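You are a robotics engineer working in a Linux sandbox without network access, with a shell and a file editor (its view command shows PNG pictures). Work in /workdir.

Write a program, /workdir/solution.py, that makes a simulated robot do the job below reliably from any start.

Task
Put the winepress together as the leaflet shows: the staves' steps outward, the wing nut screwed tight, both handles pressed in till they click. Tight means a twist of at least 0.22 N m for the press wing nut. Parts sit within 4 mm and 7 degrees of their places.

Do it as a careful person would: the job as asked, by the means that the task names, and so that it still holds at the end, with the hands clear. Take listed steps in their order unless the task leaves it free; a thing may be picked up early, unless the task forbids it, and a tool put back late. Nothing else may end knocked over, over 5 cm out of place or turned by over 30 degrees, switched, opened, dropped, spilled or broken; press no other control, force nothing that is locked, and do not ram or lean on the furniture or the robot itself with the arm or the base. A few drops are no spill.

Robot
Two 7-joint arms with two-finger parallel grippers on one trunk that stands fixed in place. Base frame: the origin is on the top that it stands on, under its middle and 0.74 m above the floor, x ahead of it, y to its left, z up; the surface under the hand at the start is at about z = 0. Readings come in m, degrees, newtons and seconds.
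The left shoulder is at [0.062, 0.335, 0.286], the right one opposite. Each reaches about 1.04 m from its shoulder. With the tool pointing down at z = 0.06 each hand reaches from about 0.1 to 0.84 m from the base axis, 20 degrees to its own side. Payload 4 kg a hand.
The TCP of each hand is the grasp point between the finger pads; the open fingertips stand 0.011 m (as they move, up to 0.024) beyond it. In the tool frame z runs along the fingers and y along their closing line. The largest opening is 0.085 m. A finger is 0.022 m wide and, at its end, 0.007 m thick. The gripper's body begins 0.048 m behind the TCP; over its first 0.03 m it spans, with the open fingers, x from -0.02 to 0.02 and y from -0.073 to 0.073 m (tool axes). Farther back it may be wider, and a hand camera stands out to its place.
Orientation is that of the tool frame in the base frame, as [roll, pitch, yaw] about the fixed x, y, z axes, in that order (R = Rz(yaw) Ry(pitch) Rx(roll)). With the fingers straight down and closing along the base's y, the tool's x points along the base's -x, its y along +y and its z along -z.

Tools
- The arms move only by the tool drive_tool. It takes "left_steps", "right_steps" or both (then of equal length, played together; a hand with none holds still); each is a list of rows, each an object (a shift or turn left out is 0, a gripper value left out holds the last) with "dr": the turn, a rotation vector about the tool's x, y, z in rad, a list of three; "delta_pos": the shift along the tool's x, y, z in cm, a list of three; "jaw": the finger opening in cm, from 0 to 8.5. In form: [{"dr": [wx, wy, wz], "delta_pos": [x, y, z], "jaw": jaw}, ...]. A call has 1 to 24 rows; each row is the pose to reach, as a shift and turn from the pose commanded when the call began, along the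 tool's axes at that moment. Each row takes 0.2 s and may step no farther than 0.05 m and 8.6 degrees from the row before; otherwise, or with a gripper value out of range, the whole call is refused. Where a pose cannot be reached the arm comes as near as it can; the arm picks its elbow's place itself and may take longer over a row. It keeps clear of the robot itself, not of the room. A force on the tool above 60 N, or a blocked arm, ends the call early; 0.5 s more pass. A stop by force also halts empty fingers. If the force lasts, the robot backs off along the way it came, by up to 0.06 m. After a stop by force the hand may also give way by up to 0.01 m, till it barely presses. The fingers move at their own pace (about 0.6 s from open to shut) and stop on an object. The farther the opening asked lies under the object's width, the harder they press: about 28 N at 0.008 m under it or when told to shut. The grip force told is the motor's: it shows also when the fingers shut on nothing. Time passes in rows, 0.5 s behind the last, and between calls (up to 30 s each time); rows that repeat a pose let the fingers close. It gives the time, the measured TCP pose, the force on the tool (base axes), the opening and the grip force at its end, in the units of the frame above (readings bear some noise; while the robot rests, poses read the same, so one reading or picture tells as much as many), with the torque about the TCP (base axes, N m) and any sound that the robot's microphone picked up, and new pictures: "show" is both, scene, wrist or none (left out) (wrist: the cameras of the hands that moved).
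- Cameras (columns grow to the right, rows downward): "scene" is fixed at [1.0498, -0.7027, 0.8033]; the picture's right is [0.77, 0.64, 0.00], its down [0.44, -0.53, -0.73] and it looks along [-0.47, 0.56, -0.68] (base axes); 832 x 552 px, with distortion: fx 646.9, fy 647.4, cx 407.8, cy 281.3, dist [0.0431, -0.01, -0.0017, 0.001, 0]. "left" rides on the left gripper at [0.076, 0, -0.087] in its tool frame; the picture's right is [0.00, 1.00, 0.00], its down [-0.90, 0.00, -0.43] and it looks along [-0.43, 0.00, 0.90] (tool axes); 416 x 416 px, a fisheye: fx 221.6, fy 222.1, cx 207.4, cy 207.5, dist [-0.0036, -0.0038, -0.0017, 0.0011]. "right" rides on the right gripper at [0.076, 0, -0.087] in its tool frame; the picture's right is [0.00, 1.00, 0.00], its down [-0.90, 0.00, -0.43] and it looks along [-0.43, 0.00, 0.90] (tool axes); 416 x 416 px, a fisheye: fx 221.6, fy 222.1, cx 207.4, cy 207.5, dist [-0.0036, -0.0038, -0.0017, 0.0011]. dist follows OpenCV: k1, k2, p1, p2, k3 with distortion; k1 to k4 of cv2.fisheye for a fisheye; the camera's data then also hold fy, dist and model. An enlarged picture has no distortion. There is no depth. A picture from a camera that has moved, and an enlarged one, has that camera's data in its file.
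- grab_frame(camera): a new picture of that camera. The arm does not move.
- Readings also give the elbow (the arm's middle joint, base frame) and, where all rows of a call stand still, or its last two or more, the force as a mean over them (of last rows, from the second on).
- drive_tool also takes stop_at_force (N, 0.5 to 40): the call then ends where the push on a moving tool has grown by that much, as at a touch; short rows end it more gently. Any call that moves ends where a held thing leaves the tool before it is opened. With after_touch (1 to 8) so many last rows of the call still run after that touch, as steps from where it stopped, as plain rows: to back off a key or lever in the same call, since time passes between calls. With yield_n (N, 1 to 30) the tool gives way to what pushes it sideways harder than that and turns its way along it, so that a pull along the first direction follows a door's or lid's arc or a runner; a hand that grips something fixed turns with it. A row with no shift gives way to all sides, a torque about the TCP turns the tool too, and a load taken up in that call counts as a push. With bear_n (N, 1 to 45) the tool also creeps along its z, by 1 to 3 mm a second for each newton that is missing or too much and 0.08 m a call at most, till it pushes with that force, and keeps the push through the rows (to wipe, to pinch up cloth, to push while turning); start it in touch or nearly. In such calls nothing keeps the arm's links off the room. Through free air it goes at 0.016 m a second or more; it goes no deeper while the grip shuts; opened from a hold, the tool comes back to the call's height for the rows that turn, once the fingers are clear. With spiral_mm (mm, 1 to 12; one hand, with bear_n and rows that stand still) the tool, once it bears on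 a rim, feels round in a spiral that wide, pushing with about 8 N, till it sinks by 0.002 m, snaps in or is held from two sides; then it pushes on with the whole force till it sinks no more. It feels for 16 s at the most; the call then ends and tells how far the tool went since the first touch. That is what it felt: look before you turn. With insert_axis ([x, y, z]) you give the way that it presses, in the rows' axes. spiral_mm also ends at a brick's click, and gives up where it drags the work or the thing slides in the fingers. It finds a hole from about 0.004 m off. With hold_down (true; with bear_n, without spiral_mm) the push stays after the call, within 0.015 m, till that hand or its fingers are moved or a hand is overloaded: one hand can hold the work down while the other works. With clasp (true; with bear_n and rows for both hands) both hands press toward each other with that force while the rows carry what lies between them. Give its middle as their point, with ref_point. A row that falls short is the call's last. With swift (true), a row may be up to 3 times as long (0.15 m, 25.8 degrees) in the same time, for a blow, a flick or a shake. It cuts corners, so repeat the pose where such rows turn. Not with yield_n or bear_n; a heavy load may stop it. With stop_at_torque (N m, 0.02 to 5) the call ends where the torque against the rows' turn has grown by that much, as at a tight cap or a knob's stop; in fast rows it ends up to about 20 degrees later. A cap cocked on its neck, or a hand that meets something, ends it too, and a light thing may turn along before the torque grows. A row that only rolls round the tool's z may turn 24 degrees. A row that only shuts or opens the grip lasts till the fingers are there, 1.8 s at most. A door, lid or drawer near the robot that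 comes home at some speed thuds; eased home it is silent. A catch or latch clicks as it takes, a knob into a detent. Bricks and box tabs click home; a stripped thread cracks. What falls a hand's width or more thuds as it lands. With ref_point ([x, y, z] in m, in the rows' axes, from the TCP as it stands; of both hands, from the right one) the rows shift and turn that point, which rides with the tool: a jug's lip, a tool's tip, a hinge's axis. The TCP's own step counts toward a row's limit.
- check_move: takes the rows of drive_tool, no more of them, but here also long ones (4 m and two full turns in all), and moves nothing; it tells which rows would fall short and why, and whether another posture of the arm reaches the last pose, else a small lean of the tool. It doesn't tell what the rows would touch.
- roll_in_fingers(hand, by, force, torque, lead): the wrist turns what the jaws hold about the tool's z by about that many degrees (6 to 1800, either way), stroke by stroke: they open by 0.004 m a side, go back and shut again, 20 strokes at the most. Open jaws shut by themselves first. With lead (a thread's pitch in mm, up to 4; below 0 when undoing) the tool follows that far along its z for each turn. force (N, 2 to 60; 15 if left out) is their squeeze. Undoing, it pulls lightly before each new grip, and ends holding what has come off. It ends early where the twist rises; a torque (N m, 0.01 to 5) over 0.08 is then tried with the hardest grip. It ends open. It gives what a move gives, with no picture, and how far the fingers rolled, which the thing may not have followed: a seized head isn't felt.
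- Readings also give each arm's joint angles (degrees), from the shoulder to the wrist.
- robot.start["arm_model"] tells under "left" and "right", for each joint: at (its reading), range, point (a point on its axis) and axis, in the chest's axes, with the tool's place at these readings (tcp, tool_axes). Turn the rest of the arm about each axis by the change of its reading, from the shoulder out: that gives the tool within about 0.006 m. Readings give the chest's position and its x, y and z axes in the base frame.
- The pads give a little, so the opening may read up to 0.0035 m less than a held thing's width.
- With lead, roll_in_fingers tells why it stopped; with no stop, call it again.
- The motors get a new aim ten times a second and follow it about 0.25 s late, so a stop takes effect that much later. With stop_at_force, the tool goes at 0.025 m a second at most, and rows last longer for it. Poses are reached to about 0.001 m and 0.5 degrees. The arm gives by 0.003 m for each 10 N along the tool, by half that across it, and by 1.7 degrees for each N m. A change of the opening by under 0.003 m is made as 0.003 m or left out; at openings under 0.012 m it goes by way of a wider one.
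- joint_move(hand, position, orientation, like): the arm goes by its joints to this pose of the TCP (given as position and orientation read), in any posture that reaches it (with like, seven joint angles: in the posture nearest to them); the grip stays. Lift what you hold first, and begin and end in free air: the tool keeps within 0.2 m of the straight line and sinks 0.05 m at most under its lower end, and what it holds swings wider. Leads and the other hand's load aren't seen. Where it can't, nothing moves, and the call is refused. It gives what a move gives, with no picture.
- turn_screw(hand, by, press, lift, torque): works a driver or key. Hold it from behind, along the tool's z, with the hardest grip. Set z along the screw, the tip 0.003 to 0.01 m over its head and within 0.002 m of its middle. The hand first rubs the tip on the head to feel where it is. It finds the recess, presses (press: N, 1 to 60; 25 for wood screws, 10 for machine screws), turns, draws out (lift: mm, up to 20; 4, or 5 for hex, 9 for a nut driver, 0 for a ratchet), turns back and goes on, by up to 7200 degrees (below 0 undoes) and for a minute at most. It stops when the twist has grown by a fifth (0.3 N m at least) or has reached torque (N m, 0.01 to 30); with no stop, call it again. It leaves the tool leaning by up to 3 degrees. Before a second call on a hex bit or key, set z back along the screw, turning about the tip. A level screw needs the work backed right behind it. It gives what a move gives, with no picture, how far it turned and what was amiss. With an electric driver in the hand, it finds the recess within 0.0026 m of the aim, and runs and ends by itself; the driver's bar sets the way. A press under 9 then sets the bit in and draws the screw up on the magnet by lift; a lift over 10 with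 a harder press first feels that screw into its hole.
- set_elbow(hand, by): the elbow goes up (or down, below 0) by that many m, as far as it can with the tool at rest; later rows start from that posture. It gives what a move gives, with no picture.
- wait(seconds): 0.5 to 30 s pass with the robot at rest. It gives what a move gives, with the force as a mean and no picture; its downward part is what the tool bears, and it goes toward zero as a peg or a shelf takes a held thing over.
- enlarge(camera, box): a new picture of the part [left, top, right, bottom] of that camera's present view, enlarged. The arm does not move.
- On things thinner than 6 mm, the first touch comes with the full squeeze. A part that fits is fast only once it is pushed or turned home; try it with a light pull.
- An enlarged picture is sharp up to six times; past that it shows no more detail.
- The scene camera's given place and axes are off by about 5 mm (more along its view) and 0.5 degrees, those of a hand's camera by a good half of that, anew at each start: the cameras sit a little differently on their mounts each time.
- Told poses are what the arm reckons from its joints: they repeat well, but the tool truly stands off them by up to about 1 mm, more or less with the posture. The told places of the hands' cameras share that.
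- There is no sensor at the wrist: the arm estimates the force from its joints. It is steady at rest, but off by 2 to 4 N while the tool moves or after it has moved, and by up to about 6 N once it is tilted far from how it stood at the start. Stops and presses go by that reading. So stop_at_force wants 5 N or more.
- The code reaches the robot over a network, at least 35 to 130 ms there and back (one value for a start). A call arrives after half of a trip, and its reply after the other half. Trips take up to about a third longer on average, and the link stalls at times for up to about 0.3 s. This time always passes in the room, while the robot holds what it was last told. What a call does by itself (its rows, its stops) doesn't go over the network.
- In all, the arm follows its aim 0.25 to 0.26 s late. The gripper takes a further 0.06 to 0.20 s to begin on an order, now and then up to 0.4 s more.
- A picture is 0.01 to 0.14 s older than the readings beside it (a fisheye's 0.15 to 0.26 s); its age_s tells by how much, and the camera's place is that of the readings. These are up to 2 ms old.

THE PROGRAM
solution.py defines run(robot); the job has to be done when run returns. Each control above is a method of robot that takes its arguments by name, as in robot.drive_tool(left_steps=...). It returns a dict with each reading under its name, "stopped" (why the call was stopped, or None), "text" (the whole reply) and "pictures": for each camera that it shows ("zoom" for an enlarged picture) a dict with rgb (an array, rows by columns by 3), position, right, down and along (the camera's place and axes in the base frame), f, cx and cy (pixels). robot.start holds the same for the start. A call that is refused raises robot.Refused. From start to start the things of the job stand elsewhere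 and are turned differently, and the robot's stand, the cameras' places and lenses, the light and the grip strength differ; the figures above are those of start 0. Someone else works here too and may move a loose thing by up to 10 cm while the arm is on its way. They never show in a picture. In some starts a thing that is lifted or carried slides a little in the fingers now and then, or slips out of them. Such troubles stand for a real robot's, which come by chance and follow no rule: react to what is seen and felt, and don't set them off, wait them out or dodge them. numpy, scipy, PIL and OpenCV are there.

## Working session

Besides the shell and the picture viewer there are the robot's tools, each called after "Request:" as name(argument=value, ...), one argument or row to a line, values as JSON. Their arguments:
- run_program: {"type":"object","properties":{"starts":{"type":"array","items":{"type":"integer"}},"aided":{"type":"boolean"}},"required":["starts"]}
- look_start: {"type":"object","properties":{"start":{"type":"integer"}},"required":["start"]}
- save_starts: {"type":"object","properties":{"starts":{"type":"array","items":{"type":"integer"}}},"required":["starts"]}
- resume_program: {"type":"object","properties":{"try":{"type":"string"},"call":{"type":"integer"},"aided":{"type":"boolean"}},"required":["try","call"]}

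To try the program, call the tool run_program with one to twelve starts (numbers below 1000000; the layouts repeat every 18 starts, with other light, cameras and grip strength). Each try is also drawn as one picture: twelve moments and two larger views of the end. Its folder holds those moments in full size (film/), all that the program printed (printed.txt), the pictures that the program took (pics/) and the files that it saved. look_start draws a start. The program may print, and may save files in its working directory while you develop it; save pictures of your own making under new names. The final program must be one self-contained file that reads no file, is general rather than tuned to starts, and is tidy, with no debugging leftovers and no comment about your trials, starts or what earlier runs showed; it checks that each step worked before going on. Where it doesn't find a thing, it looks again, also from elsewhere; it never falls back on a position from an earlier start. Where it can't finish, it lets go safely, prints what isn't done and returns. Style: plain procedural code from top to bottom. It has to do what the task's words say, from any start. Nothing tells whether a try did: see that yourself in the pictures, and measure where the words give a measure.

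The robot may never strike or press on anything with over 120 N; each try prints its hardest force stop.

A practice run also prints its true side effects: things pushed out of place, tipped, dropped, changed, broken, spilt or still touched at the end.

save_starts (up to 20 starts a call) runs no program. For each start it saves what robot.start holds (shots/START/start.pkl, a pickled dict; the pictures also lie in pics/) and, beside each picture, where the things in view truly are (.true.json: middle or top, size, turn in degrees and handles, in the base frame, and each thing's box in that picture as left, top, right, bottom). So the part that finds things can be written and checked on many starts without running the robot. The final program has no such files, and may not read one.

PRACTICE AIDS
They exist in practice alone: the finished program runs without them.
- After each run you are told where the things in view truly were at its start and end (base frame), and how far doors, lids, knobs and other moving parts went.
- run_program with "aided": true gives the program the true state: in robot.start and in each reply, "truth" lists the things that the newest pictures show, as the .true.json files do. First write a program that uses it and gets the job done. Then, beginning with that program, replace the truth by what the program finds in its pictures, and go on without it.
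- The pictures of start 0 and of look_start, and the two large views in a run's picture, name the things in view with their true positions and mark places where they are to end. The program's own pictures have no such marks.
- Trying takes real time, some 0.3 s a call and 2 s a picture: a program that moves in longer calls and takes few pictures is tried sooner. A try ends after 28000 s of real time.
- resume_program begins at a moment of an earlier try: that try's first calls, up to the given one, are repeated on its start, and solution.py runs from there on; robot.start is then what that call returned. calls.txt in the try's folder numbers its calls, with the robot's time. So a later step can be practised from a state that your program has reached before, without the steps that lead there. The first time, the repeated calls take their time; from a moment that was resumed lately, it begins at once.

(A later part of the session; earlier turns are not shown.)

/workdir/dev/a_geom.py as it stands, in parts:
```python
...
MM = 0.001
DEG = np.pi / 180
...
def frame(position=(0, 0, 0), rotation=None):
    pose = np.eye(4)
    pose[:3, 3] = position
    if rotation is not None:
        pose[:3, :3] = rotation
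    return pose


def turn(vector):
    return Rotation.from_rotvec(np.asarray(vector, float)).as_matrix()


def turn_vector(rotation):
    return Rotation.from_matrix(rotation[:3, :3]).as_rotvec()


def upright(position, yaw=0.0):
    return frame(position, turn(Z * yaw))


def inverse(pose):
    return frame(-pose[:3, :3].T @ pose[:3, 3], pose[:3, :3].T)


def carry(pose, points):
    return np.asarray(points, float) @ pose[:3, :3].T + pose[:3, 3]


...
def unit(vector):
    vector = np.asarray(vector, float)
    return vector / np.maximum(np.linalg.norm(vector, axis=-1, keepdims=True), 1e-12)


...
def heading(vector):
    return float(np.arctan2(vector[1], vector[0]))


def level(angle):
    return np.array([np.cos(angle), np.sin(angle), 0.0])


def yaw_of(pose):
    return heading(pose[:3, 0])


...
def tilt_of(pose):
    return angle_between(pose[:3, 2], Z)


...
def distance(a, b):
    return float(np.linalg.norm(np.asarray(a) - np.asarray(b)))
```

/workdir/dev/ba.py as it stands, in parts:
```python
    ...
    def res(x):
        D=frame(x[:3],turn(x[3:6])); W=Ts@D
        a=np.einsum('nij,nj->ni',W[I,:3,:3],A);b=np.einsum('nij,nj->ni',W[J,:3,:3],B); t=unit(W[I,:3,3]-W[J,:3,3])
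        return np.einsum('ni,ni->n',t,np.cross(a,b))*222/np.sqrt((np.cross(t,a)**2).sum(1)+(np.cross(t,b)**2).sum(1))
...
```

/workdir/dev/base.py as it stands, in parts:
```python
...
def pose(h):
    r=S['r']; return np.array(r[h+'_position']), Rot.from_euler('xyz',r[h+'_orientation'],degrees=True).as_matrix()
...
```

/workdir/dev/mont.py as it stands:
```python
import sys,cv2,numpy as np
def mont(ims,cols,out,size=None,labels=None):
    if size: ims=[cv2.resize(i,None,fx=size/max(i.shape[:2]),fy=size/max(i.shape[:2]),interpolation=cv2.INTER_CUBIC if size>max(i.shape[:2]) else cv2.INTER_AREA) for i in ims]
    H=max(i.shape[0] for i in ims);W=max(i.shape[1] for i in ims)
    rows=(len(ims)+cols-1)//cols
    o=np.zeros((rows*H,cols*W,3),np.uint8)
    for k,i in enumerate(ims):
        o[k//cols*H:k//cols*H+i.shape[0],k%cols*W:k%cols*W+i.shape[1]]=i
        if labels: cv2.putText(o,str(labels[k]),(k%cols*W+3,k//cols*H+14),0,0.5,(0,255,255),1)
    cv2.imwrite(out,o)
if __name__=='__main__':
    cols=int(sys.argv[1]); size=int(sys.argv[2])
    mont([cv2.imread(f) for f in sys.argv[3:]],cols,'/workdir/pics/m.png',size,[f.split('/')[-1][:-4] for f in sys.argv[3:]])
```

```bash
cd /workdir; cat > dev/rect.py <<'EOF'
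import sys,pickle; sys.path.insert(0,'/workdir/dev')
from a_geom import *
from mont import mont
import json
cal=pickle.load(open('/workdir/dev/cal0.pkl','rb'))
def load(n,h,run='005_start0'):
    p=json.load(open(f'/workdir/runs/{run}/pics/{n:03d}_zoom.json')); im=cv2.imread(f'/workdir/runs/{run}/pics/{n:03d}_zoom.png')
    R=np.column_stack([p['right'],p['down'],p['along']]); u,_,vt=np.linalg.svd(R); x=cal[h]
    return im,frame(p['position'],u@vt)@frame(x[:3],turn(x[3:6])),p
def rect(v,plane,half,px,grid=5):
    im,T,p=v; a=np.arange(-half,half,px); g=np.stack(np.meshgrid(a,-a),-1); P=carry(inverse(T)@plane,np.dstack([g,0*g[...,0]]).reshape(-1,3)).reshape(len(a),len(a),3)
    o=cv2.remap(im,(p['f']*P[...,0]/P[...,2]+p['cx']).astype('f'),(p['f']*P[...,1]/P[...,2]+p['cy']).astype('f'),cv2.INTER_CUBIC)
    return o
def ray(v,u,w):
    im,T,p=v; return T[:3,3],unit(T[:3,:3]@[(u-p['cx'])/p['f'],(w-p['cy'])/p['f'],1])
def tri(*rays):
    A=sum(np.eye(3)-np.outer(d,d) for c,d in rays); b=sum((np.eye(3)-np.outer(d,d))@c for c,d in rays); return np.linalg.solve(A,b)
def onplane(v,u,w,plane):
    c,d=ray(v,u,w); I=inverse(plane); c=carry(I,c); d=I[:3,:3]@d; return np.round((c-d*c[2]/d[2])[:2]*1000,1)
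EOF
python3 - <<'EOF'
import sys; sys.path.insert(0,'/workdir/dev')
from rect import *
a,b,c=load(12,'right'),load(21,'right'),load(32,'right')
for z in np.arange(0.04,0.07,0.002):
    pl=upright([0.525,-0.076,z]); A=rect(a,pl,.1,.0004); B=rect(b,pl,.1,.0004)
    e=lambda i:np.hypot(*np.gradient(cv2.GaussianBlur(i[...,1].astype('f'),(0,0),1.5)))
    r=np.hypot(*np.mgrid[-250:250,-250:250])*.4
    print(round(z,3),[round(np.corrcoef(np.minimum(e(A),3)[m],np.minimum(e(B),3)[m])[0,1],2) for m in ((r>40)&(r<72),(r>84)&(r<94))])
# stave side
v=load(39,'right'); pl=frame([0.685,-0.467-0.012,0.058],np.column_stack([X,Z,-Y]))
o=rect(v,pl,.06,.00015)
for k in range(0,800,67): pass
cv2.imwrite('/workdir/pics/m.png',o)
EOF
```

```text
0.04 [np.float64(0.03), np.float64(0.07)]
0.042 [np.float64(0.05), np.float64(0.11)]
0.044 [np.float64(0.05), np.float64(0.17)]
0.046 [np.float64(0.06), np.float64(0.24)]
0.048 [np.float64(0.15), np.float64(0.2)]
0.05 [np.float64(0.25), np.float64(0.44)]
0.052 [np.float64(0.35), np.float64(0.21)]
0.054 [np.float64(0.47), np.float64(0.12)]
0.056 [np.float64(0.58), np.float64(0.17)]
0.058 [np.float64(0.46), np.float64(0.09)]
0.06 [np.float64(0.3), np.float64(0.11)]
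0.062 [np.float64(0.16), np.float64(0.1)]
0.064 [np.float64(0.06), np.float64(0.08)]
0.066 [np.float64(0.01), np.float64(0.07)]
0.068 [np.float64(-0.02), np.float64(0.05)]
0.07 [np.float64(-0.0), np.float64(0.03)]
```

View /workdir/pics/m.png

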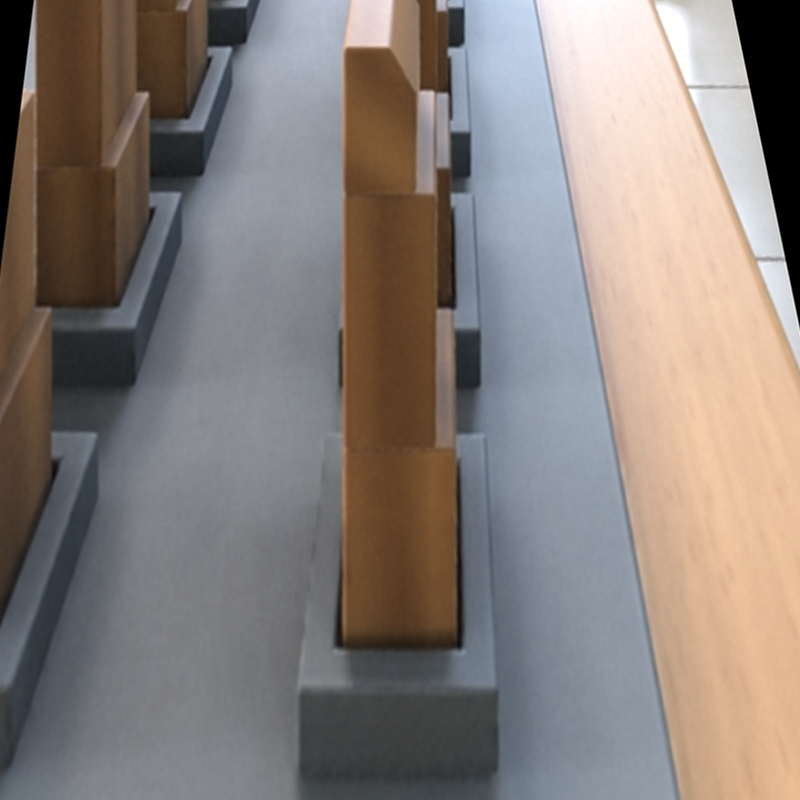

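```bash
cd /workdir; cat > dev/b_shapes.py <<'EOF'


# ---------------------------------------------------------------- edge models
# A model holds edge samples (point and tangent), turned profiles whose outline depends on the
# view, and convex solids that hide what is behind them. Its sizes are given in millimetres.

def line(a, b, step=3.0):
    a, b = np.array(a, float), np.array(b, float)
    count = max(1, int(round(distance(a, b) / step)) - 1)
    points = a + np.outer(np.arange(1, count + 1) / (count + 1), b - a)
    return np.hstack([points * MM, np.tile(unit(b - a), (count, 1))])


def path(points, step=3.0):
    return np.vstack([line(a, b, step) for a, b in zip(points[:-1], points[1:])])


def rectangle(x0, x1, y0, y1, z, step=3.0):
    return path([(x0, y0, z), (x1, y0, z), (x1, y1, z), (x0, y1, z), (x0, y0, z)], step)


def circle(radius, z, count, x=0.0):
    a = (np.arange(count) + 0.5) * 2 * np.pi / count
    points = np.column_stack([x + radius * np.cos(a), radius * np.sin(a), np.full(count, z)])
    return np.hstack([points * MM, np.column_stack([-np.sin(a), np.cos(a), 0 * a])])


def spun(edges, angle):
    return np.hstack([edges[:, :3] @ turn(Z * angle).T, edges[:, 3:] @ turn(Z * angle).T])


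def box(x0, x1, y0, y1, z0, z1, pose=np.eye(4)):
    middle = np.array([x0 + x1, y0 + y1, z0 + z1]) * MM / 2
    half = np.abs([x1 - x0, y1 - y0, z1 - z0]) * MM / 2
    return dict(middle=carry(pose, middle), normals=np.vstack([pose[:3, :3].T, -pose[:3, :3].T]),
                reach=np.tile(half, 2), radius=np.linalg.norm(half))


def drum(radius, z0, z1, pose=np.eye(4), sides=16):
    normals = np.array([level(2 * np.pi * k / sides) for k in range(sides)] + [Z, -Z])
    side = radius * MM * np.cos(np.pi / sides)
    half = abs(z1 - z0) * MM / 2
    return dict(middle=carry(pose, Z * (z0 + z1) * MM / 2), normals=normals @ pose[:3, :3].T,
                reach=np.array([side] * sides + [half, half]), radius=np.hypot(radius * MM, half))


def ring_wall(inner, outer, z0, z1, pieces=20):
    half = inner * np.tan(np.pi / pieces)
    far = np.sqrt(outer ** 2 - half ** 2)
    return [box(inner, far, -half, half, z0, z1, upright((0, 0, 0), 2 * np.pi * k / pieces))
            for k in range(pieces)]


def make_model(edges, solids, profiles=()):
    """profiles: pairs of (radius, height) points of a surface turned about the part's z."""
    rows = []
    for (r0, z0), (r1, z1) in profiles:
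        samples = line((r0, 0, z0), (r1, 0, z1), 2.5)
        rows.append(samples[:, [0, 2, 3, 5]])
    edges = np.vstack(edges)
    turned = np.vstack(rows) if rows else np.zeros((0, 4))
    corners = np.vstack([edges[:, :3], np.outer(turned[:, 1], Z)])
    middle = (corners.min(0) + corners.max(0)) / 2
    return dict(edges=edges, turned=turned, solids=list(solids), middle=middle,
                radius=np.linalg.norm(corners - middle, axis=1).max())


def outline(model, eye):
    """Edge samples of a model as seen from eye, both in the part's own frame."""
    r, z, dr, dz = model['turned'].T
    if len(r) == 0:
        return model['edges']
    cosine = (r + (eye[2] - z) * dr / dz) / max(np.hypot(eye[0], eye[1]), 1e-9)
    keep = np.abs(cosine) < 0.9
    r, z, dr, dz, cosine = r[keep], z[keep], dr[keep], dz[keep], cosine[keep]
    rows = [model['edges']]
    for side in (1, -1):
        a = heading(eye) + side * np.arccos(cosine)
        rows.append(np.column_stack([r * np.cos(a), r * np.sin(a), z, dr * np.cos(a), dr * np.sin(a), dz]))
    return np.vstack(rows)


def placed(solids, pose):
    return [dict(s, middle=carry(pose, s['middle']), normals=s['normals'] @ pose[:3, :3].T) for s in solids]


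def hidden(points, eye, solids, slack=0.4 * MM):
    """Which points have a solid, shrunk by slack, between them and the eye."""
    covered = np.zeros(len(points), bool)
    if not solids or not len(points):
        return covered
    rays = points - eye
    length = np.linalg.norm(rays, axis=1)
    rays = rays / length[:, None]
    middles = np.array([s['middle'] for s in solids]) - eye
    radii = np.array([s['radius'] for s in solids]) - min(slack, 0)
    along = rays @ middles.T
    near = ((middles ** 2).sum(1) - along ** 2 < radii ** 2) & (along < length[:, None] + radii)
    for k in np.flatnonzero(near.any(0)):
        solid, index = solids[k], np.flatnonzero(near[:, k] & ~covered)
        slope = rays[index] @ solid['normals'].T
        slope[np.abs(slope) < 1e-9] = 1e-9
        cut = (solid['reach'] - slack + solid['normals'] @ middles[k]) / slope
        enter = np.where(slope < 0, cut, 0).max(1)
        leave = np.where(slope > 0, cut, length[index, None]).min(1)
        covered[index[enter < np.minimum(leave, length[index])]] = True
    return covered
EOF
cat > dev/d_fit.py <<'EOF'


# ---------------------------------------------------------------- pictures and edge fitting

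MOUNT = {}


def make_view(picture, camera, solids=()):
    """A picture with its camera's data; solids are the robot's parts that may be in the way."""
    u, _, vt = np.linalg.svd(np.column_stack([picture['right'], picture['down'], picture['along']]))
    image = cv2.GaussianBlur(np.asarray(picture['rgb'], np.float32), (0, 0), 0.7)
    return dict(camera=camera, told=frame(picture['position'], u @ vt), nudge=np.zeros(6), image=image,
                f=np.array([picture['f'], picture.get('fy', picture['f'])]),
                c=np.array([picture['cx'], picture['cy']]), lens=picture.get('model'),
                dist=picture.get('dist'), solids=list(solids))


def small_move(twist):
    return frame(twist[:3], turn(twist[3:]))


def camera_pose(view):
    return view['told'] @ small_move(MOUNT[view['camera']]['offset'] + view['nudge'])


def pixels(view, points):
    """Pixel places of points given in the camera's frame."""
    x, y, z = points[..., 0], points[..., 1], np.maximum(points[..., 2], 1e-4)
    k = view['dist']
    if view['lens'] == 'fisheye':
        r = np.maximum(np.hypot(x, y), 1e-9)
        a = np.arctan2(r, points[..., 2])
        s = a * a
        gain = a * (1 + s * (k[0] + s * (k[1] + s * (k[2] + s * k[3])))) / r
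        x, y = x * gain, y * gain
    else:
        x, y = x / z, y / z
        if view['lens']:
            s = np.minimum(x * x + y * y, 1.2)
            gain = 1 + s * (k[0] + s * (k[1] + s * k[4]))
            x, y = (x * gain + 2 * k[2] * x * y + k[3] * (s + 2 * x * x),
                    y * gain + k[2] * (s + 2 * y * y) + 2 * k[3] * x * y)
    return np.stack([x, y], -1) * view['f'] + view['c']


def project(view, points):
    return pixels(view, carry(inverse(camera_pose(view)), points))


def in_picture(view, uv, margin=3):
    height, width = view['image'].shape[:2]
    inside = ((uv >= margin) & (uv <= np.array([width, height]) - 1 - margin)).all(-1)
    if view['lens'] == 'fisheye':
        inside &= np.linalg.norm(uv - view['c'], axis=-1) < 1.02 * view['f'][0]
    return inside


def sample(image, uv):
    return cv2.remap(image, uv.astype(np.float32), None, cv2.INTER_LINEAR, borderMode=cv2.BORDER_REPLICATE)


def seen_edges(view, body, others):
    """The body's edge samples that this view can show, in the body's own frame."""
    eye = camera_pose(view)[:3, 3]
    own_eye = carry(inverse(body['pose']), eye)
    edges = outline(body['model'], own_eye)
    sight = unit(edges[:, :3] - own_eye)
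    points = carry(body['pose'], edges[:, :3])
    keep = in_picture(view, project(view, points)) & (np.abs((sight * edges[:, 3:]).sum(1)) < 0.95)
    edges, points = edges[keep], points[keep]
    keep = ~hidden(edges[:, :3], own_eye, body['model']['solids'])
    keep &= ~hidden(points, eye, view['solids'], 0.0)
    for other in others:
        if other is not body:
            back = inverse(other['pose'])
            keep &= ~hidden(carry(back, points), carry(back, eye), other['model']['solids'])
    return edges[keep]


def match_edges(view, pose, edges, reach):
    """Looks across each edge sample, up to reach, for the picture's edge.

    Gives each sample's place, the direction it was searched in (camera axes), how far off the
    edge was found, and how clear it is (0 to 1).
    """
    relative = inverse(camera_pose(view)) @ pose
    points = carry(relative, edges[:, :3])
    uv = pixels(view, points)
    slopes = np.stack([pixels(view, points + 1e-5 * axis) - uv for axis in (X, Y, Z)], -1) / 1e-5
    tangent = unit(np.einsum('nij,nj->ni', slopes, edges[:, 3:] @ relative[:3, :3].T))
    normal = tangent[:, ::-1] * (1, -1)
    across = np.einsum('ni,nij->nj', normal, slopes)
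    scale = np.linalg.norm(across, axis=1)
    span = np.maximum(reach * scale, 2.0)
    steps = int(np.clip(np.ceil(np.median(span)), 4, 24))
    pitch = span / steps
    offsets = np.arange(-steps - 3, steps + 4)[None] * pitch[:, None]
    places = uv[:, None] + offsets[..., None] * normal[:, None]
    spread = np.clip(0.5 * MM * scale, 0.7, 2.0)[:, None, None] * tangent[:, None]
    strips = [sample(view['image'], places + k * spread) for k in (-2, -1, 0, 1, 2)]
    profile = np.mean(strips, 0)
    light = profile[:, 2:-2].mean(-1) + 40
    wide = (profile[:, 4:] - profile[:, :-4] + profile[:, 3:-1] - profile[:, 1:-3]) / 6
    strength = np.linalg.norm(wide, axis=-1) / np.minimum(pitch, 1)[:, None] / light
    lengthwise = np.linalg.norm(strips[3] - strips[1], axis=-1)[:, 2:-2] / light
    lengthwise /= 2 * np.linalg.norm(spread, axis=-1)
    before, here, after = strength[:, :-2], strength[:, 1:-1], strength[:, 2:]
    clear = np.maximum(here - 0.7 * lengthwise[:, 1:-1] - 0.004, 0) * ((here >= before) & (here > after))
    clear = clear / (clear + 0.02)
    merit = clear * (here / here.max(1, keepdims=True).clip(1e-9)) ** 0.3
    merit *= np.exp(-0.8 * (np.arange(-steps, steps + 1) / steps) ** 2)
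    row, best = np.arange(len(uv)), merit.argmax(1)
    a, b, c = before[row, best], here[row, best], after[row, best]
    fraction = np.clip(0.5 * (a - c) / np.minimum(a - 2 * b + c, -1e-9), -0.5, 0.5)
    miss = (best - steps + fraction) * pitch / scale
    return points, across / scale[:, None], miss, clear[row, best], scale


def make_body(model, pose, freedom=None):
    """A model at a pose; freedom is its spread (shift and turn, base axes), None if it is fixed."""
    return dict(model=model, pose=np.array(pose, float), freedom=freedom)


def fit(views, bodies, reaches, others=(), cameras=(), nudged=False):
    """Moves the free bodies, and the mounts of the named cameras, till edges and pictures agree.

    With nudged, each view may also move by as much as an arm misjudges its own pose. Each body
    gets its support: the share of its visible edges that the pictures show.
    """
    free = [b for b in bodies if b['freedom'] is not None]
    starts = [b['pose'].copy() for b in free]
    size = 6 * (len(free) + len(cameras) + len(views) * nudged)
    column = {id(b): 6 * k for k, b in enumerate(free)}
    column.update({c: 6 * (len(free) + k) for k, c in enumerate(cameras)})
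    if nudged:
        column.update({id(v): 6 * (len(free) + len(cameras) + k) for k, v in enumerate(views)})
    everything = list(bodies) + [o for o in others if not any(o is b for b in bodies)]
    normal = np.eye(size)
    for reach in reaches:
        pairs = [(v, b, seen_edges(v, b, everything)) for v in views for b in bodies]
        pairs = [pair for pair in pairs if len(pair[2]) >= 4]
        for _ in range(2):
            prior, offset = np.zeros((size, size)), np.zeros(size)
            for body, start in zip(free, starts):
                at = slice(column[id(body)], column[id(body)] + 6)
                spread = np.asarray(body['freedom'], float)
                prior[at, at] = np.diag(spread ** -2.0) if spread.ndim == 1 else np.linalg.inv(spread)
                offset[at] = np.r_[body['pose'][:3, 3] - start[:3, 3], turn_vector(body['pose'] @ inverse(start))]
            for camera in cameras:
                at = slice(column[camera], column[camera] + 6)
                prior[at, at] = np.diag(MOUNT[camera]['spread'] ** -2.0)
                offset[at] = MOUNT[camera]['offset']
            for view in views if nudged else ():
                at = slice(column[id(view)], column[id(view)] + 6)
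                prior[at, at] = np.diag(np.repeat([0.3 * MM, 0.05 * DEG], 3) ** -2.0)
                offset[at] = view['nudge']
            rows, misses, weights, widths = [np.zeros((0, size))], [[]], [[]], [[]]
            for view, body, edges in pairs:
                points, across, miss, clear, scale = match_edges(view, body['pose'], edges, reach)
                block = np.zeros((len(miss), size))
                if id(body) in column:
                    eye = camera_pose(view)
                    way = across @ eye[:3, :3].T
                    lever = carry(eye, points) - body['pose'][:3, 3]
                    block[:, column[id(body)]:][:, :6] = np.hstack([way, np.cross(lever, way)])
                for key in (view['camera'], id(view)):
                    if key in column:
                        block[:, column[key]:][:, :6] = -np.hstack([across, np.cross(points, across)])
                noise = np.hypot(np.hypot(0.2 * MM, 0.4 / scale), 0.1 * reach)
                rows.append(block)
                misses.append(miss)
                weights.append(clear / noise ** 2 * min(1, 60 / len(miss)))
                widths.append(np.hypot(noise, 0.25 * reach))
            rows, misses, weights, widths = map(np.concatenate, (rows, misses, weights, widths))
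            step = np.zeros(size)
            for loose in (3, 2, 1, 1) if size else ():
                trust = weights / (1 + ((misses - rows @ step) / (widths * loose)) ** 2) ** 1.5
                normal = prior + rows.T @ (rows * trust[:, None])
                step = np.linalg.solve(normal, rows.T @ (trust * misses) - prior @ offset)
            for body in free:
                move = step[column[id(body)]:][:6]
                body['pose'] = frame(body['pose'][:3, 3] + move[:3], turn(move[3:]) @ body['pose'][:3, :3])
            for camera in cameras:
                MOUNT[camera]['offset'] = MOUNT[camera]['offset'] + step[column[camera]:][:6]
            for view in views if nudged else ():
                view['nudge'] = view['nudge'] + step[column[id(view)]:][:6]
    spread = np.sqrt(np.abs(np.diag(np.linalg.inv(normal)))) if size else None
    for body in bodies:
        body['support'], body['shown'] = support(views, body, everything)
        if id(body) in column:
            body['doubt'] = spread[column[id(body)]:][:6]


def support(views, body, others=()):
    """The share of a body's visible edges that lie on edges of the pictures, and their number."""
    votes = []
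    for view in views:
        edges = seen_edges(view, body, others)
        if len(edges) >= 4:
            _, _, miss, clear, scale = match_edges(view, body['pose'], edges, 1.2 * MM)
            votes.extend(np.minimum(2 * clear, 1) * (np.abs(miss) < np.maximum(0.8 * MM, 1 / scale)))
    return (float(np.mean(votes)) if votes else 0.0), len(votes)


def reset_mounts():
    for camera, shift, angle in (('left', 3, 0.35), ('right', 3, 0.35), ('scene', 8, 0.6)):
        MOUNT[camera] = dict(offset=np.zeros(6), spread=np.repeat([shift * MM, angle * DEG], 3))
EOF
cat > dev/meas.py <<'EOF'
import sys,pickle,json; sys.path.insert(0,'/workdir/dev')
from mont import mont
exec(''.join(open('/workdir/dev/'+f).read() for f in ['a_geom.py','b_shapes.py','d_fit.py']))
np.set_printoptions(precision=2,suppress=True,linewidth=160)
def V(n,h,run='005_start0',kind='zoom'):
    p=json.load(open(f'/workdir/runs/{run}/pics/{n:03d}_{kind}.json')); p['rgb']=cv2.imread(f'/workdir/runs/{run}/pics/{n:03d}_{kind}.png')[...,::-1]
    return make_view(p,h)
def draw(v,bodies,others=(),k=2):
    im=cv2.resize(np.clip(v['image'],0,255).astype('u1')[...,::-1],None,fx=k,fy=k,interpolation=cv2.INTER_CUBIC)
    for b in bodies:
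        e=seen_edges(v,b,list(bodies)+list(others))
        if len(e)<4: continue
        uv=project(v,carry(b['pose'],e[:,:3])); _,_,miss,clear,sc=match_edges(v,b['pose'],e,1.2*MM)
        for p,m,c,s in zip(uv,miss,clear,sc):
            cv2.circle(im,tuple(np.round((p+.5)*k-.5).astype(int)),1,(0,255,255) if c>.25 and abs(m)<max(.8*MM,1/s) else (255,0,255),-1)
    return im
def shape_fit(build,P,names,items,reach=1.2*MM,rounds=4,cameras=(),nudged=False,others=()):
    """items: list of (views, body); alternates pose fits and shape steps"""
    for it in range(rounds):
        m=build(**P)
        for vs,b in items:
            b['model']=m; fit(vs,[b],[reach],cameras=cameras,nudged=nudged,others=others)
        A=[];r=[];w=[]
        for q,(vs,b) in enumerate(items):
          for v in vs:
            eye=camera_pose(v); oe=carry(inverse(b['pose']),eye[:3,3]); allE=outline(m,oe); e=seen_edges(v,b,others)
            if len(e)<4: continue
            idx=[np.abs(allE-x).sum(1).argmin() for x in e]
            pts,ac,miss,clear,sc=match_edges(v,b['pose'],e,reach); way=ac@eye[:3,:3].T; own=way@b['pose'][:3,:3]
            J=np.zeros((len(e),len(names)+6*len(items)))
            for k,n in enumerate(names):
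                E2=outline(build(**{**P,n:P[n]+1e-4}),oe)
                if len(E2)!=len(allE): E2=2*allE-outline(build(**{**P,n:P[n]-1e-4}),oe)
                J[:,k]=((E2[idx,:3]-allE[idx,:3])*own).sum(1)/1e-4/MM
            J[:,len(names)+6*q:][:,:6]=np.hstack([way,np.cross(carry(eye,pts)-b['pose'][:3,3],way)])*b['freedom']/MM
            A.append(J);r.append(miss/MM);w.append(clear)
        A,r,w=map(np.concatenate,(A,r,w)); x=np.zeros(A.shape[1]); pr=np.diag([.05]*len(names)+[.1]*6*len(items))
        for _ in range(5):
            t=w/(1+((r-A@x)/.35)**2); x=np.linalg.solve(A.T@(A*t[:,None])+pr,A.T@(t*r))
        for k,n in enumerate(names): P[n]=float(P[n]+x[k])
        for q,(vs,b) in enumerate(items):
            mv=x[len(names)+6*q:][:6]*b['freedom']; b['pose']=frame(b['pose'][:3,3]+mv[:3],turn(mv[3:])@b['pose'][:3,:3])
    print({n:round(P[n],2) for n in names},'med',np.median(abs(r[w>.3])).round(3),[(b['pose'][:3,3]*1000,round(yaw_of(b['pose'])/DEG,1),round(b['support'],2)) for _,b in items])
reset_mounts()
cal=pickle.load(open('/workdir/dev/cal0.pkl','rb'))
for h in cal: MOUNT[h]['offset']=cal[h].copy()
FLAT=np.array([5*MM,5*MM,1e-5,1e-4,1e-4,.2])
EOF
cat > dev/m1.py <<'EOF'
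exec(open('/workdir/dev/meas.py').read())
def stand(top=56,a=46,b=65,w=13,ob=68,ow=16,rim=50,ro=89.7,ri=86.5,sr=6,st=176,sr2=4.5,sr3=6):
    sock=np.vstack([rectangle(a,b,-w,w,top,4),path([(a+3,-ow,top),(ob,-ow,top),(ob,ow,top),(a+3,ow,top)],4)])
    edges=[spun(sock,k*36*DEG) for k in range(10)]+[circle(ro,rim,80),circle(ri,rim,80),circle(sr2,st,12)]
    sol=[drum(sr,top,st-3),drum(a/np.cos(18*DEG),40,top,sides=10)]
    for k in range(10):
        T=upright((0,0,0),k*36*DEG); sol+=[box(b,ob,-ow,ow,40,top,T),box(a,ob,w,ow,40,top,T),box(a,ob,-w,-ow,40,top,T)]
    return make_model(edges,sol,[((sr,top+3),(sr,130)),((sr3,135),(sr3,171))])
R=[V(n,'right') for n in (9,12,13,17,18,21,24,25,29,32,33)]; L=[V(n,'left') for n in (79,83,86,90,93)]
P=dict(top=56,a=46,b=65,w=13,ob=68,ow=16,rim=50,ro=89.7,ri=86.5,sr=6,st=176,sr2=4.5,sr3=6)
best=None
for y in range(0,36,6):
    b=make_body(stand(),upright([.525,-.076,0],(-119+y)*DEG),FLAT); fit(R[:2],[b],[3*MM,2*MM]); print(y,b['support'],yaw_of(b['pose'])/DEG)
    if best is None or b['support']>best['support']: best=b
b=best
shape_fit(stand,P,list(P),[(R+L,b)],reach=2*MM)
shape_fit(stand,P,list(P),[(R+L,b)],cameras=('left','right'),rounds=10)
for h in cal: print(h,MOUNT[h]['offset'][:3]*1000,MOUNT[h]['offset'][3:]/DEG)
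for v in R+L:
    c=make_body(b['model'],b['pose'],np.array([5e-3]*3+[1e-4,1e-4,.1])); fit([v],[c],[1.2*MM]*2); print(v['camera'],(c['pose'][:3,3]-b['pose'][:3,3])*1000,round(c['support'],2))
pickle.dump({h:MOUNT[h]['offset'] for h in cal},open('/workdir/dev/cal1.pkl','wb'))
mont([draw(v,[b]) for v in (R[1],R[4],R[6],R[10])],2,'/workdir/pics/m.png',700)
EOF
time python3 dev/m1.py
```

```text
0 0.4230936655583853 -118.1326744424909
6 0.41533060629760304 -114.44063065856548
12 0.3455005958358549 -109.41599769789568
18 0.31697657073260677 -100.81568930863423
24 0.3553359347454273 -92.64272079410085
30 0.3901003655045773 -88.73714705089927
{'top': 55.82, 'a': 46.77, 'b': 64.27, 'w': 13.51, 'ob': 67.42, 'ow': 15.25, 'rim': 49.95, 'ro': 89.13, 'ri': 86.09, 'sr': 6.22, 'st': 176.47, 'sr2': 5.42, 'sr3': 6.45} med 0.734 [(array([532.35, -80.08,  -0.  ]), -118.9, 0.59)]
{'top': 54.94, 'a': 46.89, 'b': 64.14, 'w': 12.11, 'ob': 67.65, 'ow': 15.38, 'rim': 48.85, 'ro': 89.81, 'ri': 86.17, 'sr': 6.58, 'st': 178.01, 'sr2': 5.11, 'sr3': 6.54} med 0.166 [(array([532.49, -80.13,  -0.01]), -119.8, 0.94)]
right [ 2.06  0.62 -2.14] [ 0.23 -0.08  0.44]
left [ 1.05 -0.22 -4.02] [ 0.27 -0.25  0.31]
right [0.31 0.05 0.09] 0.99
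right [-0.21  0.05 -0.26] 0.98
right [-0.1  -0.06  0.05] 1.0
right [ 0.11 -0.07 -0.03] 0.99
right [0.12 0.01 0.45] 1.0
right [ 0.49 -0.   -0.04] 1.0
right [-0.02  0.29 -0.41] 0.97
right [ 0.19  3.16 -1.75] 0.89
right [ 0.01 -0.14  0.13] 0.99
right [ 0.13 -0.23  0.28] 0.99
right [-0.29 -0.28 -0.16] 0.98
left [-0.1   0.06  0.02] 0.99
left [-0.01  0.22  0.15] 0.99
left [0.01 0.02 0.16] 0.99
left [-0.3   0.08 -0.36] 0.99
left [ 0.75  1.42 -0.25] 0.99
real	0m7.526s
user	0m9.584s
sys	0m0.108s
```

View /workdir/pics/m.png

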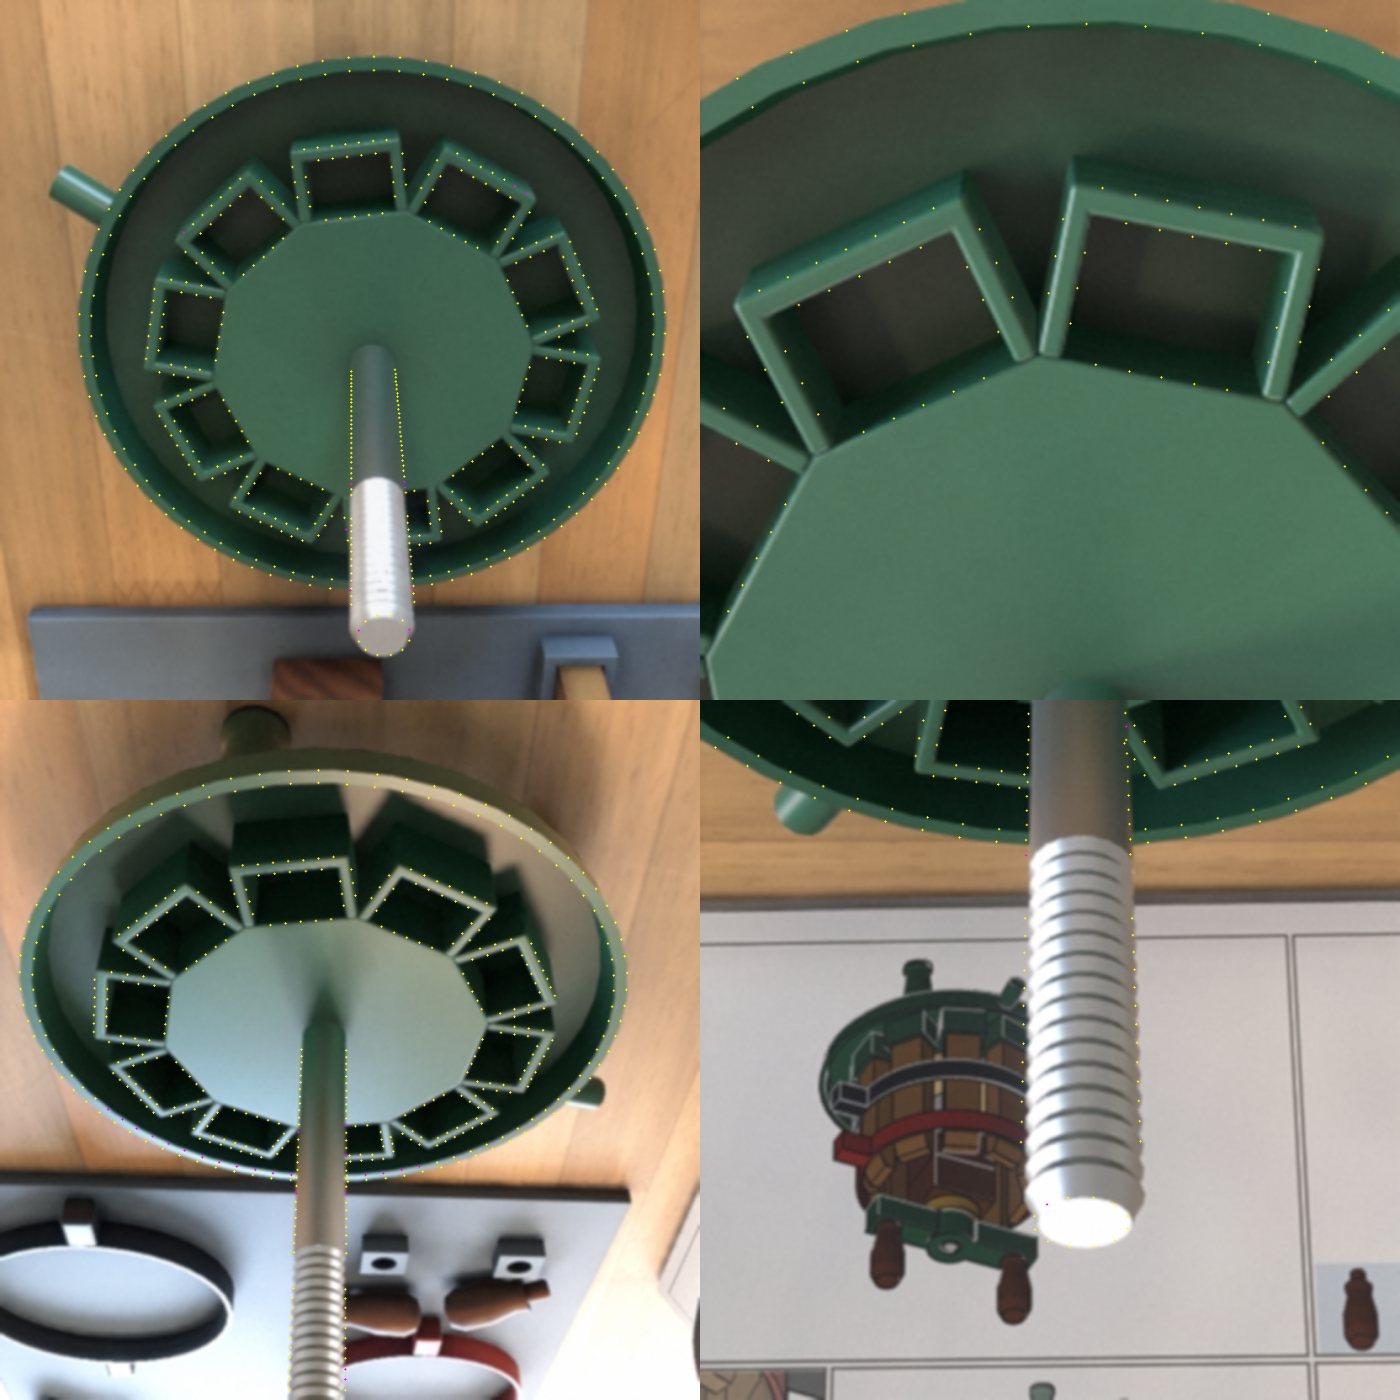

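```bash
cd /workdir; cat >> dev/meas.py <<'EOF'
def joint_shape(P,names,items,reach=1.2*MM,rounds=5,cameras=(),quiet=False):
    """items: (views, body, build, others); one linear system over shapes, poses, mounts"""
    for it in range(rounds):
        A=[];r=[];w=[]; n0=len(names); n1=n0+6*len(items); N=n1+6*len(cameras)
        for q,(vs,b,build,others) in enumerate(items):
          m=b['model']=build(P); alt={n:build({**P,n:P[n]+1e-4}) for n in names}
          for v in vs:
            eye=camera_pose(v); oe=carry(inverse(b['pose']),eye[:3,3]); allE=outline(m,oe); e=seen_edges(v,b,others)
            if len(e)<4: continue
            idx=[np.abs(allE-x).sum(1).argmin() for x in e]
            pts,ac,miss,clear,sc=match_edges(v,b['pose'],e,reach); way=ac@eye[:3,:3].T; own=way@b['pose'][:3,:3]
            J=np.zeros((len(e),N))
            for k,n in enumerate(names):
                E2=outline(alt[n],oe)
                if len(E2)!=len(allE): E2=2*allE-outline(build({**P,n:P[n]-1e-4}),oe)
                J[:,k]=((E2[idx,:3]-allE[idx,:3])*own).sum(1)/1e-4/MM
            J[:,n0+6*q:][:,:6]=np.hstack([way,np.cross(carry(eye,pts)-b['pose'][:3,3],way)])*b['freedom']/MM
            if v['camera'] in cameras: J[:,n1+6*cameras.index(v['camera']):][:,:6]=-np.hstack([ac,np.cross(pts,ac)])*MOUNT[v['camera']]['spread']/MM
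            A.append(J);r.append(miss/MM);w.append(clear*min(1,150/len(e)))
        A,r,w=map(np.concatenate,(A,r,w)); x=np.zeros(N); pr=np.diag([.05]*n0+[.1]*(N-n0))
        for _ in range(5):
            t=w/(1+((r-A@x)/(reach/MM*.3))**2); x=np.linalg.solve(A.T@(A*t[:,None])+pr,A.T@(t*r))
        for k,n in enumerate(names): P[n]=float(P[n]+x[k])
        for q,(vs,b,_,_) in enumerate(items):
            mv=x[n0+6*q:][:6]*b['freedom']; b['pose']=frame(b['pose'][:3,3]+mv[:3],turn(mv[3:])@b['pose'][:3,:3])
        for k,c in enumerate(cameras): MOUNT[c]['offset']=MOUNT[c]['offset']+x[n1+6*k:][:6]*MOUNT[c]['spread']
    if quiet: return
    print({n:round(P[n],2) for n in names},'med',np.median(abs(r[w>.1])).round(3))
    for vs,b,_,o in items: print('  ',b['pose'][:3,3]*1000,round(yaw_of(b['pose'])/DEG,1),round(tilt_of(b['pose'])/DEG,1),np.round(support(vs,b,o),2))
    for h in cameras: print(h,MOUNT[h]['offset'][:3]*1000,MOUNT[h]['offset'][3:]/DEG)
from types import SimpleNamespace as NS
def stand(P):
    p=NS(**P); top=p.top
    sock=np.vstack([rectangle(p.a,p.b,-p.w,p.w,top,4),path([(p.a+3,-p.ow,top),(p.ob,-p.ow,top),(p.ob,p.ow,top),(p.a+3,p.ow,top)],4)])
    edges=[spun(sock,k*36*DEG) for k in range(10)]+[circle(p.ro,p.rim,80),circle(p.ri,p.rim,80),circle(p.sr2,p.st,12)]
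    sol=[drum(p.sr,top,p.st-3),drum(p.a/np.cos(18*DEG),40,top,sides=10)]
    for k in range(10):
        T=upright((0,0,0),k*36*DEG); sol+=[box(p.b,p.ob,-p.ow,p.ow,40,top,T),box(p.a,p.ob,p.w,p.ow,40,top,T),box(p.a,p.ob,-p.w,-p.ow,40,top,T)]
    return make_model(edges,sol,[((p.sr,top+3),(p.sr,130)),((p.sr3,135),(p.sr3,171))])
def stave(P):
    p=NS(**P); x0=-p.t0/2; prof=[(x0,0),(x0+p.t0,0),(x0+p.t0,p.h1),(x0+p.t1,p.h1),(x0+p.t1,p.h2),(x0+p.t2,p.h2),(x0+p.t2,p.h3),(x0+p.t3,100),(x0,100),(x0,0)]
    e=[path([(x,s*p.sw,z) for x,z in prof],2) for s in(1,-1)]+[line((x,-p.sw,z),(x,p.sw,z),2) for x,z in prof[:-1]]
    return make_model(e,[box(x0,x0+t,-p.sw,p.sw,0,h) for t,h in((p.t0,p.h1),(p.t1,p.h2),(p.t2,p.h3),(p.t3,100))])
def holder(P):
    p=NS(**P)
    return make_model([rectangle(-p.hx,p.hx,-p.hy,p.hy,p.hz,2),rectangle(-p.hX,p.hX,-p.hY,p.hY,p.hz,2)],[box(p.hx,p.hX,-p.hY,p.hY,0,p.hz),box(-p.hx,-p.hX,-p.hY,p.hY,0,p.hz),box(-p.hX,p.hX,p.hy,p.hY,0,p.hz),box(-p.hX,p.hX,-p.hy,-p.hY,0,p.hz)])
def block(P):
    p=NS(**P); s=p.bs
    return make_model([rectangle(-s,s,-s,s,25,2),rectangle(-s,s,-s,s,0,2),circle(p.bh,25,20)]+[line((i*s,j*s,0),(i*s,j*s,25),2) for i in(1,-1) for j in(1,-1)],[box(-s,s,-s,s,0,25)])
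def plate(P):
    p=NS(**P)
    return make_model([circle(p.pr,p.pt,80),circle(p.pr,0,80),circle(p.phr,45,30),circle(p.ph,45,20)],[drum(p.pr,0,p.pt),drum(p.phr,0,45)],[((p.phr,p.pt+2),(p.phr,45))])
def collar(P):
    p=NS(**P)
    return make_model([circle(p.cr,9,50),circle(p.cr,0,50),circle(p.ch,9,24)],[drum(p.cr,0,9)])
def hoop(k):
  def f(P):
    ri,ro,le,lw,lt=[P[k+n] for n in('i','o','e','w','t')]
    lug=np.vstack([path([(ro+1,-lw,z),(le,-lw,z),(le,lw,z),(ro+1,lw,z)],2) for z in(0,lt)])
    return make_model([circle(ro,14,100),circle(ri,14,100),circle(ro,0,100),circle(ri,0,100),lug,spun(lug,np.pi)],ring_wall(ri,ro,0,14,30)+[box(ri+1,le,-lw,lw,0,lt),box(-ri-1,-le,-lw,lw,0,lt)])
  return f
def nut(P):
    p=NS(**P); x0=np.sqrt(p.nr**2-p.nw**2)+1
    arm=np.vstack([path([(x0,-p.nw,z),(p.nl,-p.nw,z),(p.nl,p.nw,z),(x0,p.nw,z)],2) for z in(p.nz0,p.nz1)]+[circle(p.nh,p.nz1,16,p.nx)])
    return make_model([arm,spun(arm,np.pi),circle(p.nr,p.nz,40),circle(p.nb,p.nz,20),circle(p.nr,0,40)],[box(-p.nl,p.nl,-p.nw,p.nw,p.nz0,p.nz1),drum(p.nr,0,p.nz)],[((p.nr,0),(p.nr,p.nz))])
EOF
cat > dev/m2.py <<'EOF'
exec(open('/workdir/dev/meas.py').read())
P={'top': 55.5, 'a': 46.89, 'b': 64.14, 'w': 12.3, 'ob': 67.65, 'ow': 15.38, 'rim': 49.5, 'ro': 89.81, 'ri': 86.17, 'sr': 6.58, 'st': 176, 'sr2': 5.11, 'sr3': 6.54,
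 't0':17,'t1':13.7,'t2':11,'t3':6.8,'h1':40,'h2':78,'h3':93,'sw':12,'hx':9.6,'hy':13,'hz':10,'hX':13.6,'hY':17,'bs':22,'bh':7.7,'pr':44,'pt':12,'phr':15,'ph':7,'cr':19,'ch':8,
 'wi':62.5,'wo':66.5,'we':87,'ww':7,'wt':14,'ri_':0,'Ri':59.5,'Ro':63.5,'Re':84,'Rw':7,'Rt':14,'nr':15,'nw':9,'nl':55,'nz0':0,'nz1':16,'nz':18,'nh':5.3,'nx':43,'nb':6.5}
R=[V(n,'right') for n in (9,12,13,17,18,21,24,29,32,33)]; L=[V(n,'left') for n in (79,83,86,90,93)]
B=lambda f,p,y:make_body(f(P),upright(p,y*DEG),FLAT)
st=B(stave,[.685,-.467,.008],0); ho=B(holder,[.685,-.467,.008],0)
items=[(R+L,B(stand,[.5325,-.0801,0],-119.3),stand,()),([V(39,'right'),V(45,'right')],st,stave,[ho]),([V(39,'right'),V(45,'right')],ho,holder,[st]),
([V(63,'right')],B(block,[.487,-.382,.008],106),block,()),([V(51,'right'),V(57,'right')],B(plate,[.459,-.47,.008],0),plate,()),([V(68,'right'),V(74,'right')],B(collar,[.417,-.289,.008],0),collar,()),
([V(102,'left'),V(107,'left')],B(hoop('w'),[.651,.173,.008],87),hoop('w'),())]
from rect import load,onplane
v=load(111,'left'); pl=upright([0,0,.022]); a,b=onplane(v,46,171,pl),onplane(v,411,188,pl); print(a,b)
items.append(([V(111,'left'),V(116,'left')],B(hoop('R'),[*(a+b)/2000,.008],heading(a-b)/DEG),hoop('R'),()))
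v=load(121,'left'); pl=upright([0,0,.024]); a,b=onplane(v,153,269,pl),onplane(v,345,85,pl); print(a,b,distance(a,b),distance(onplane(v,128,291,pl),onplane(v,370,61,pl)))
items.append(([V(121,'left'),V(125,'left')],B(nut,[*(a+b)/2000,.008],heading(a-b)/DEG),nut,()))
names=[n for n in P if n not in('st','ri_','t0','sw')]
joint_shape(P,names,items,reach=2.5*MM,rounds=5,quiet=True)
joint_shape(P,names,items,cameras=['left','right'],rounds=10)
pickle.dump(({h:MOUNT[h]['offset'] for h in cal},P),open('/workdir/dev/cal1.pkl','wb'))
mont([draw(vs[-1],[b],o) for vs,b,_,o in items[1:]]+[draw(items[-1][0][0],[items[-1][1]])],3,'/workdir/pics/m.png',520)
EOF
time python3 dev/m2.py
```

```text
[491.  373.9] [482.6 208.2]
[647.  404.2] [710.6 338.4] 91.51284062906147 115.00069565006989
{'top': 54.5, 'a': 46.57, 'b': 63.74, 'w': 12.05, 'ob': 67.2, 'ow': 15.26, 'rim': 48.64, 'ro': 89.16, 'ri': 85.55, 'sr': 6.51, 'sr2': 5.08, 'sr3': 6.56, 't1': 13.67, 't2': 10.73, 't3': 6.73, 'h1': 40.06, 'h2': 78.01, 'h3': 92.53, 'hx': 9.49, 'hy': 9.64, 'hz': 16.66, 'hX': 13.92, 'hY': 14.37, 'bs': 21.54, 'bh': 7.4, 'pr': 43.65, 'pt': 12.66, 'phr': 14.84, 'ph': 6.77, 'cr': 18.8, 'ch': 7.97, 'wi': 63.45, 'wo': 66.02, 'we': 86.12, 'ww': 6.15, 'wt': 12.54, 'Ri': 60.44, 'Ro': 63.13, 'Re': 82.71, 'Rw': 6.87, 'Rt': 13.9, 'nr': 15.92, 'nw': 9.57, 'nl': 57.19, 'nz0': -0.38, 'nz1': 15.83, 'nz': 17.99, 'nh': 5.06, 'nx': 45.7, 'nb': 6.52} med 0.185
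   [532.46 -80.03   0.  ] -119.5 0.0 [   0.94 6530.  ]
   [ 685.42 -465.35    8.01] -0.2 0.0 [  0.98 428.  ]
   [ 685.16 -472.72    8.  ] -0.4 0.0 [  0.9 138. ]
   [ 487.16 -381.56    8.  ] 105.4 0.0 [  0.97 179.  ]
   [ 459.62 -469.97    8.07] 0.5 0.0 [  0.87 332.  ]
   [ 417.   -288.36    8.03] -0.1 0.0 [  0.98 198.  ]
   [651.05 173.15   7.97] 86.6 0.0 [  0.93 732.  ]
   [486.79 292.21   8.  ] 86.9 0.0 [  0.95 722.  ]
   [678.63 372.23   7.99] 133.9 0.0 [  0.98 512.  ]
left [-0.12 -1.56 -1.7 ] [ 0.04 -0.02 -0.01]
right [ 1.47 -1.45  0.78] [-0.1   0.02  0.15]
real	0m9.137s
user	0m10.971s
sys	0m0.184s
```

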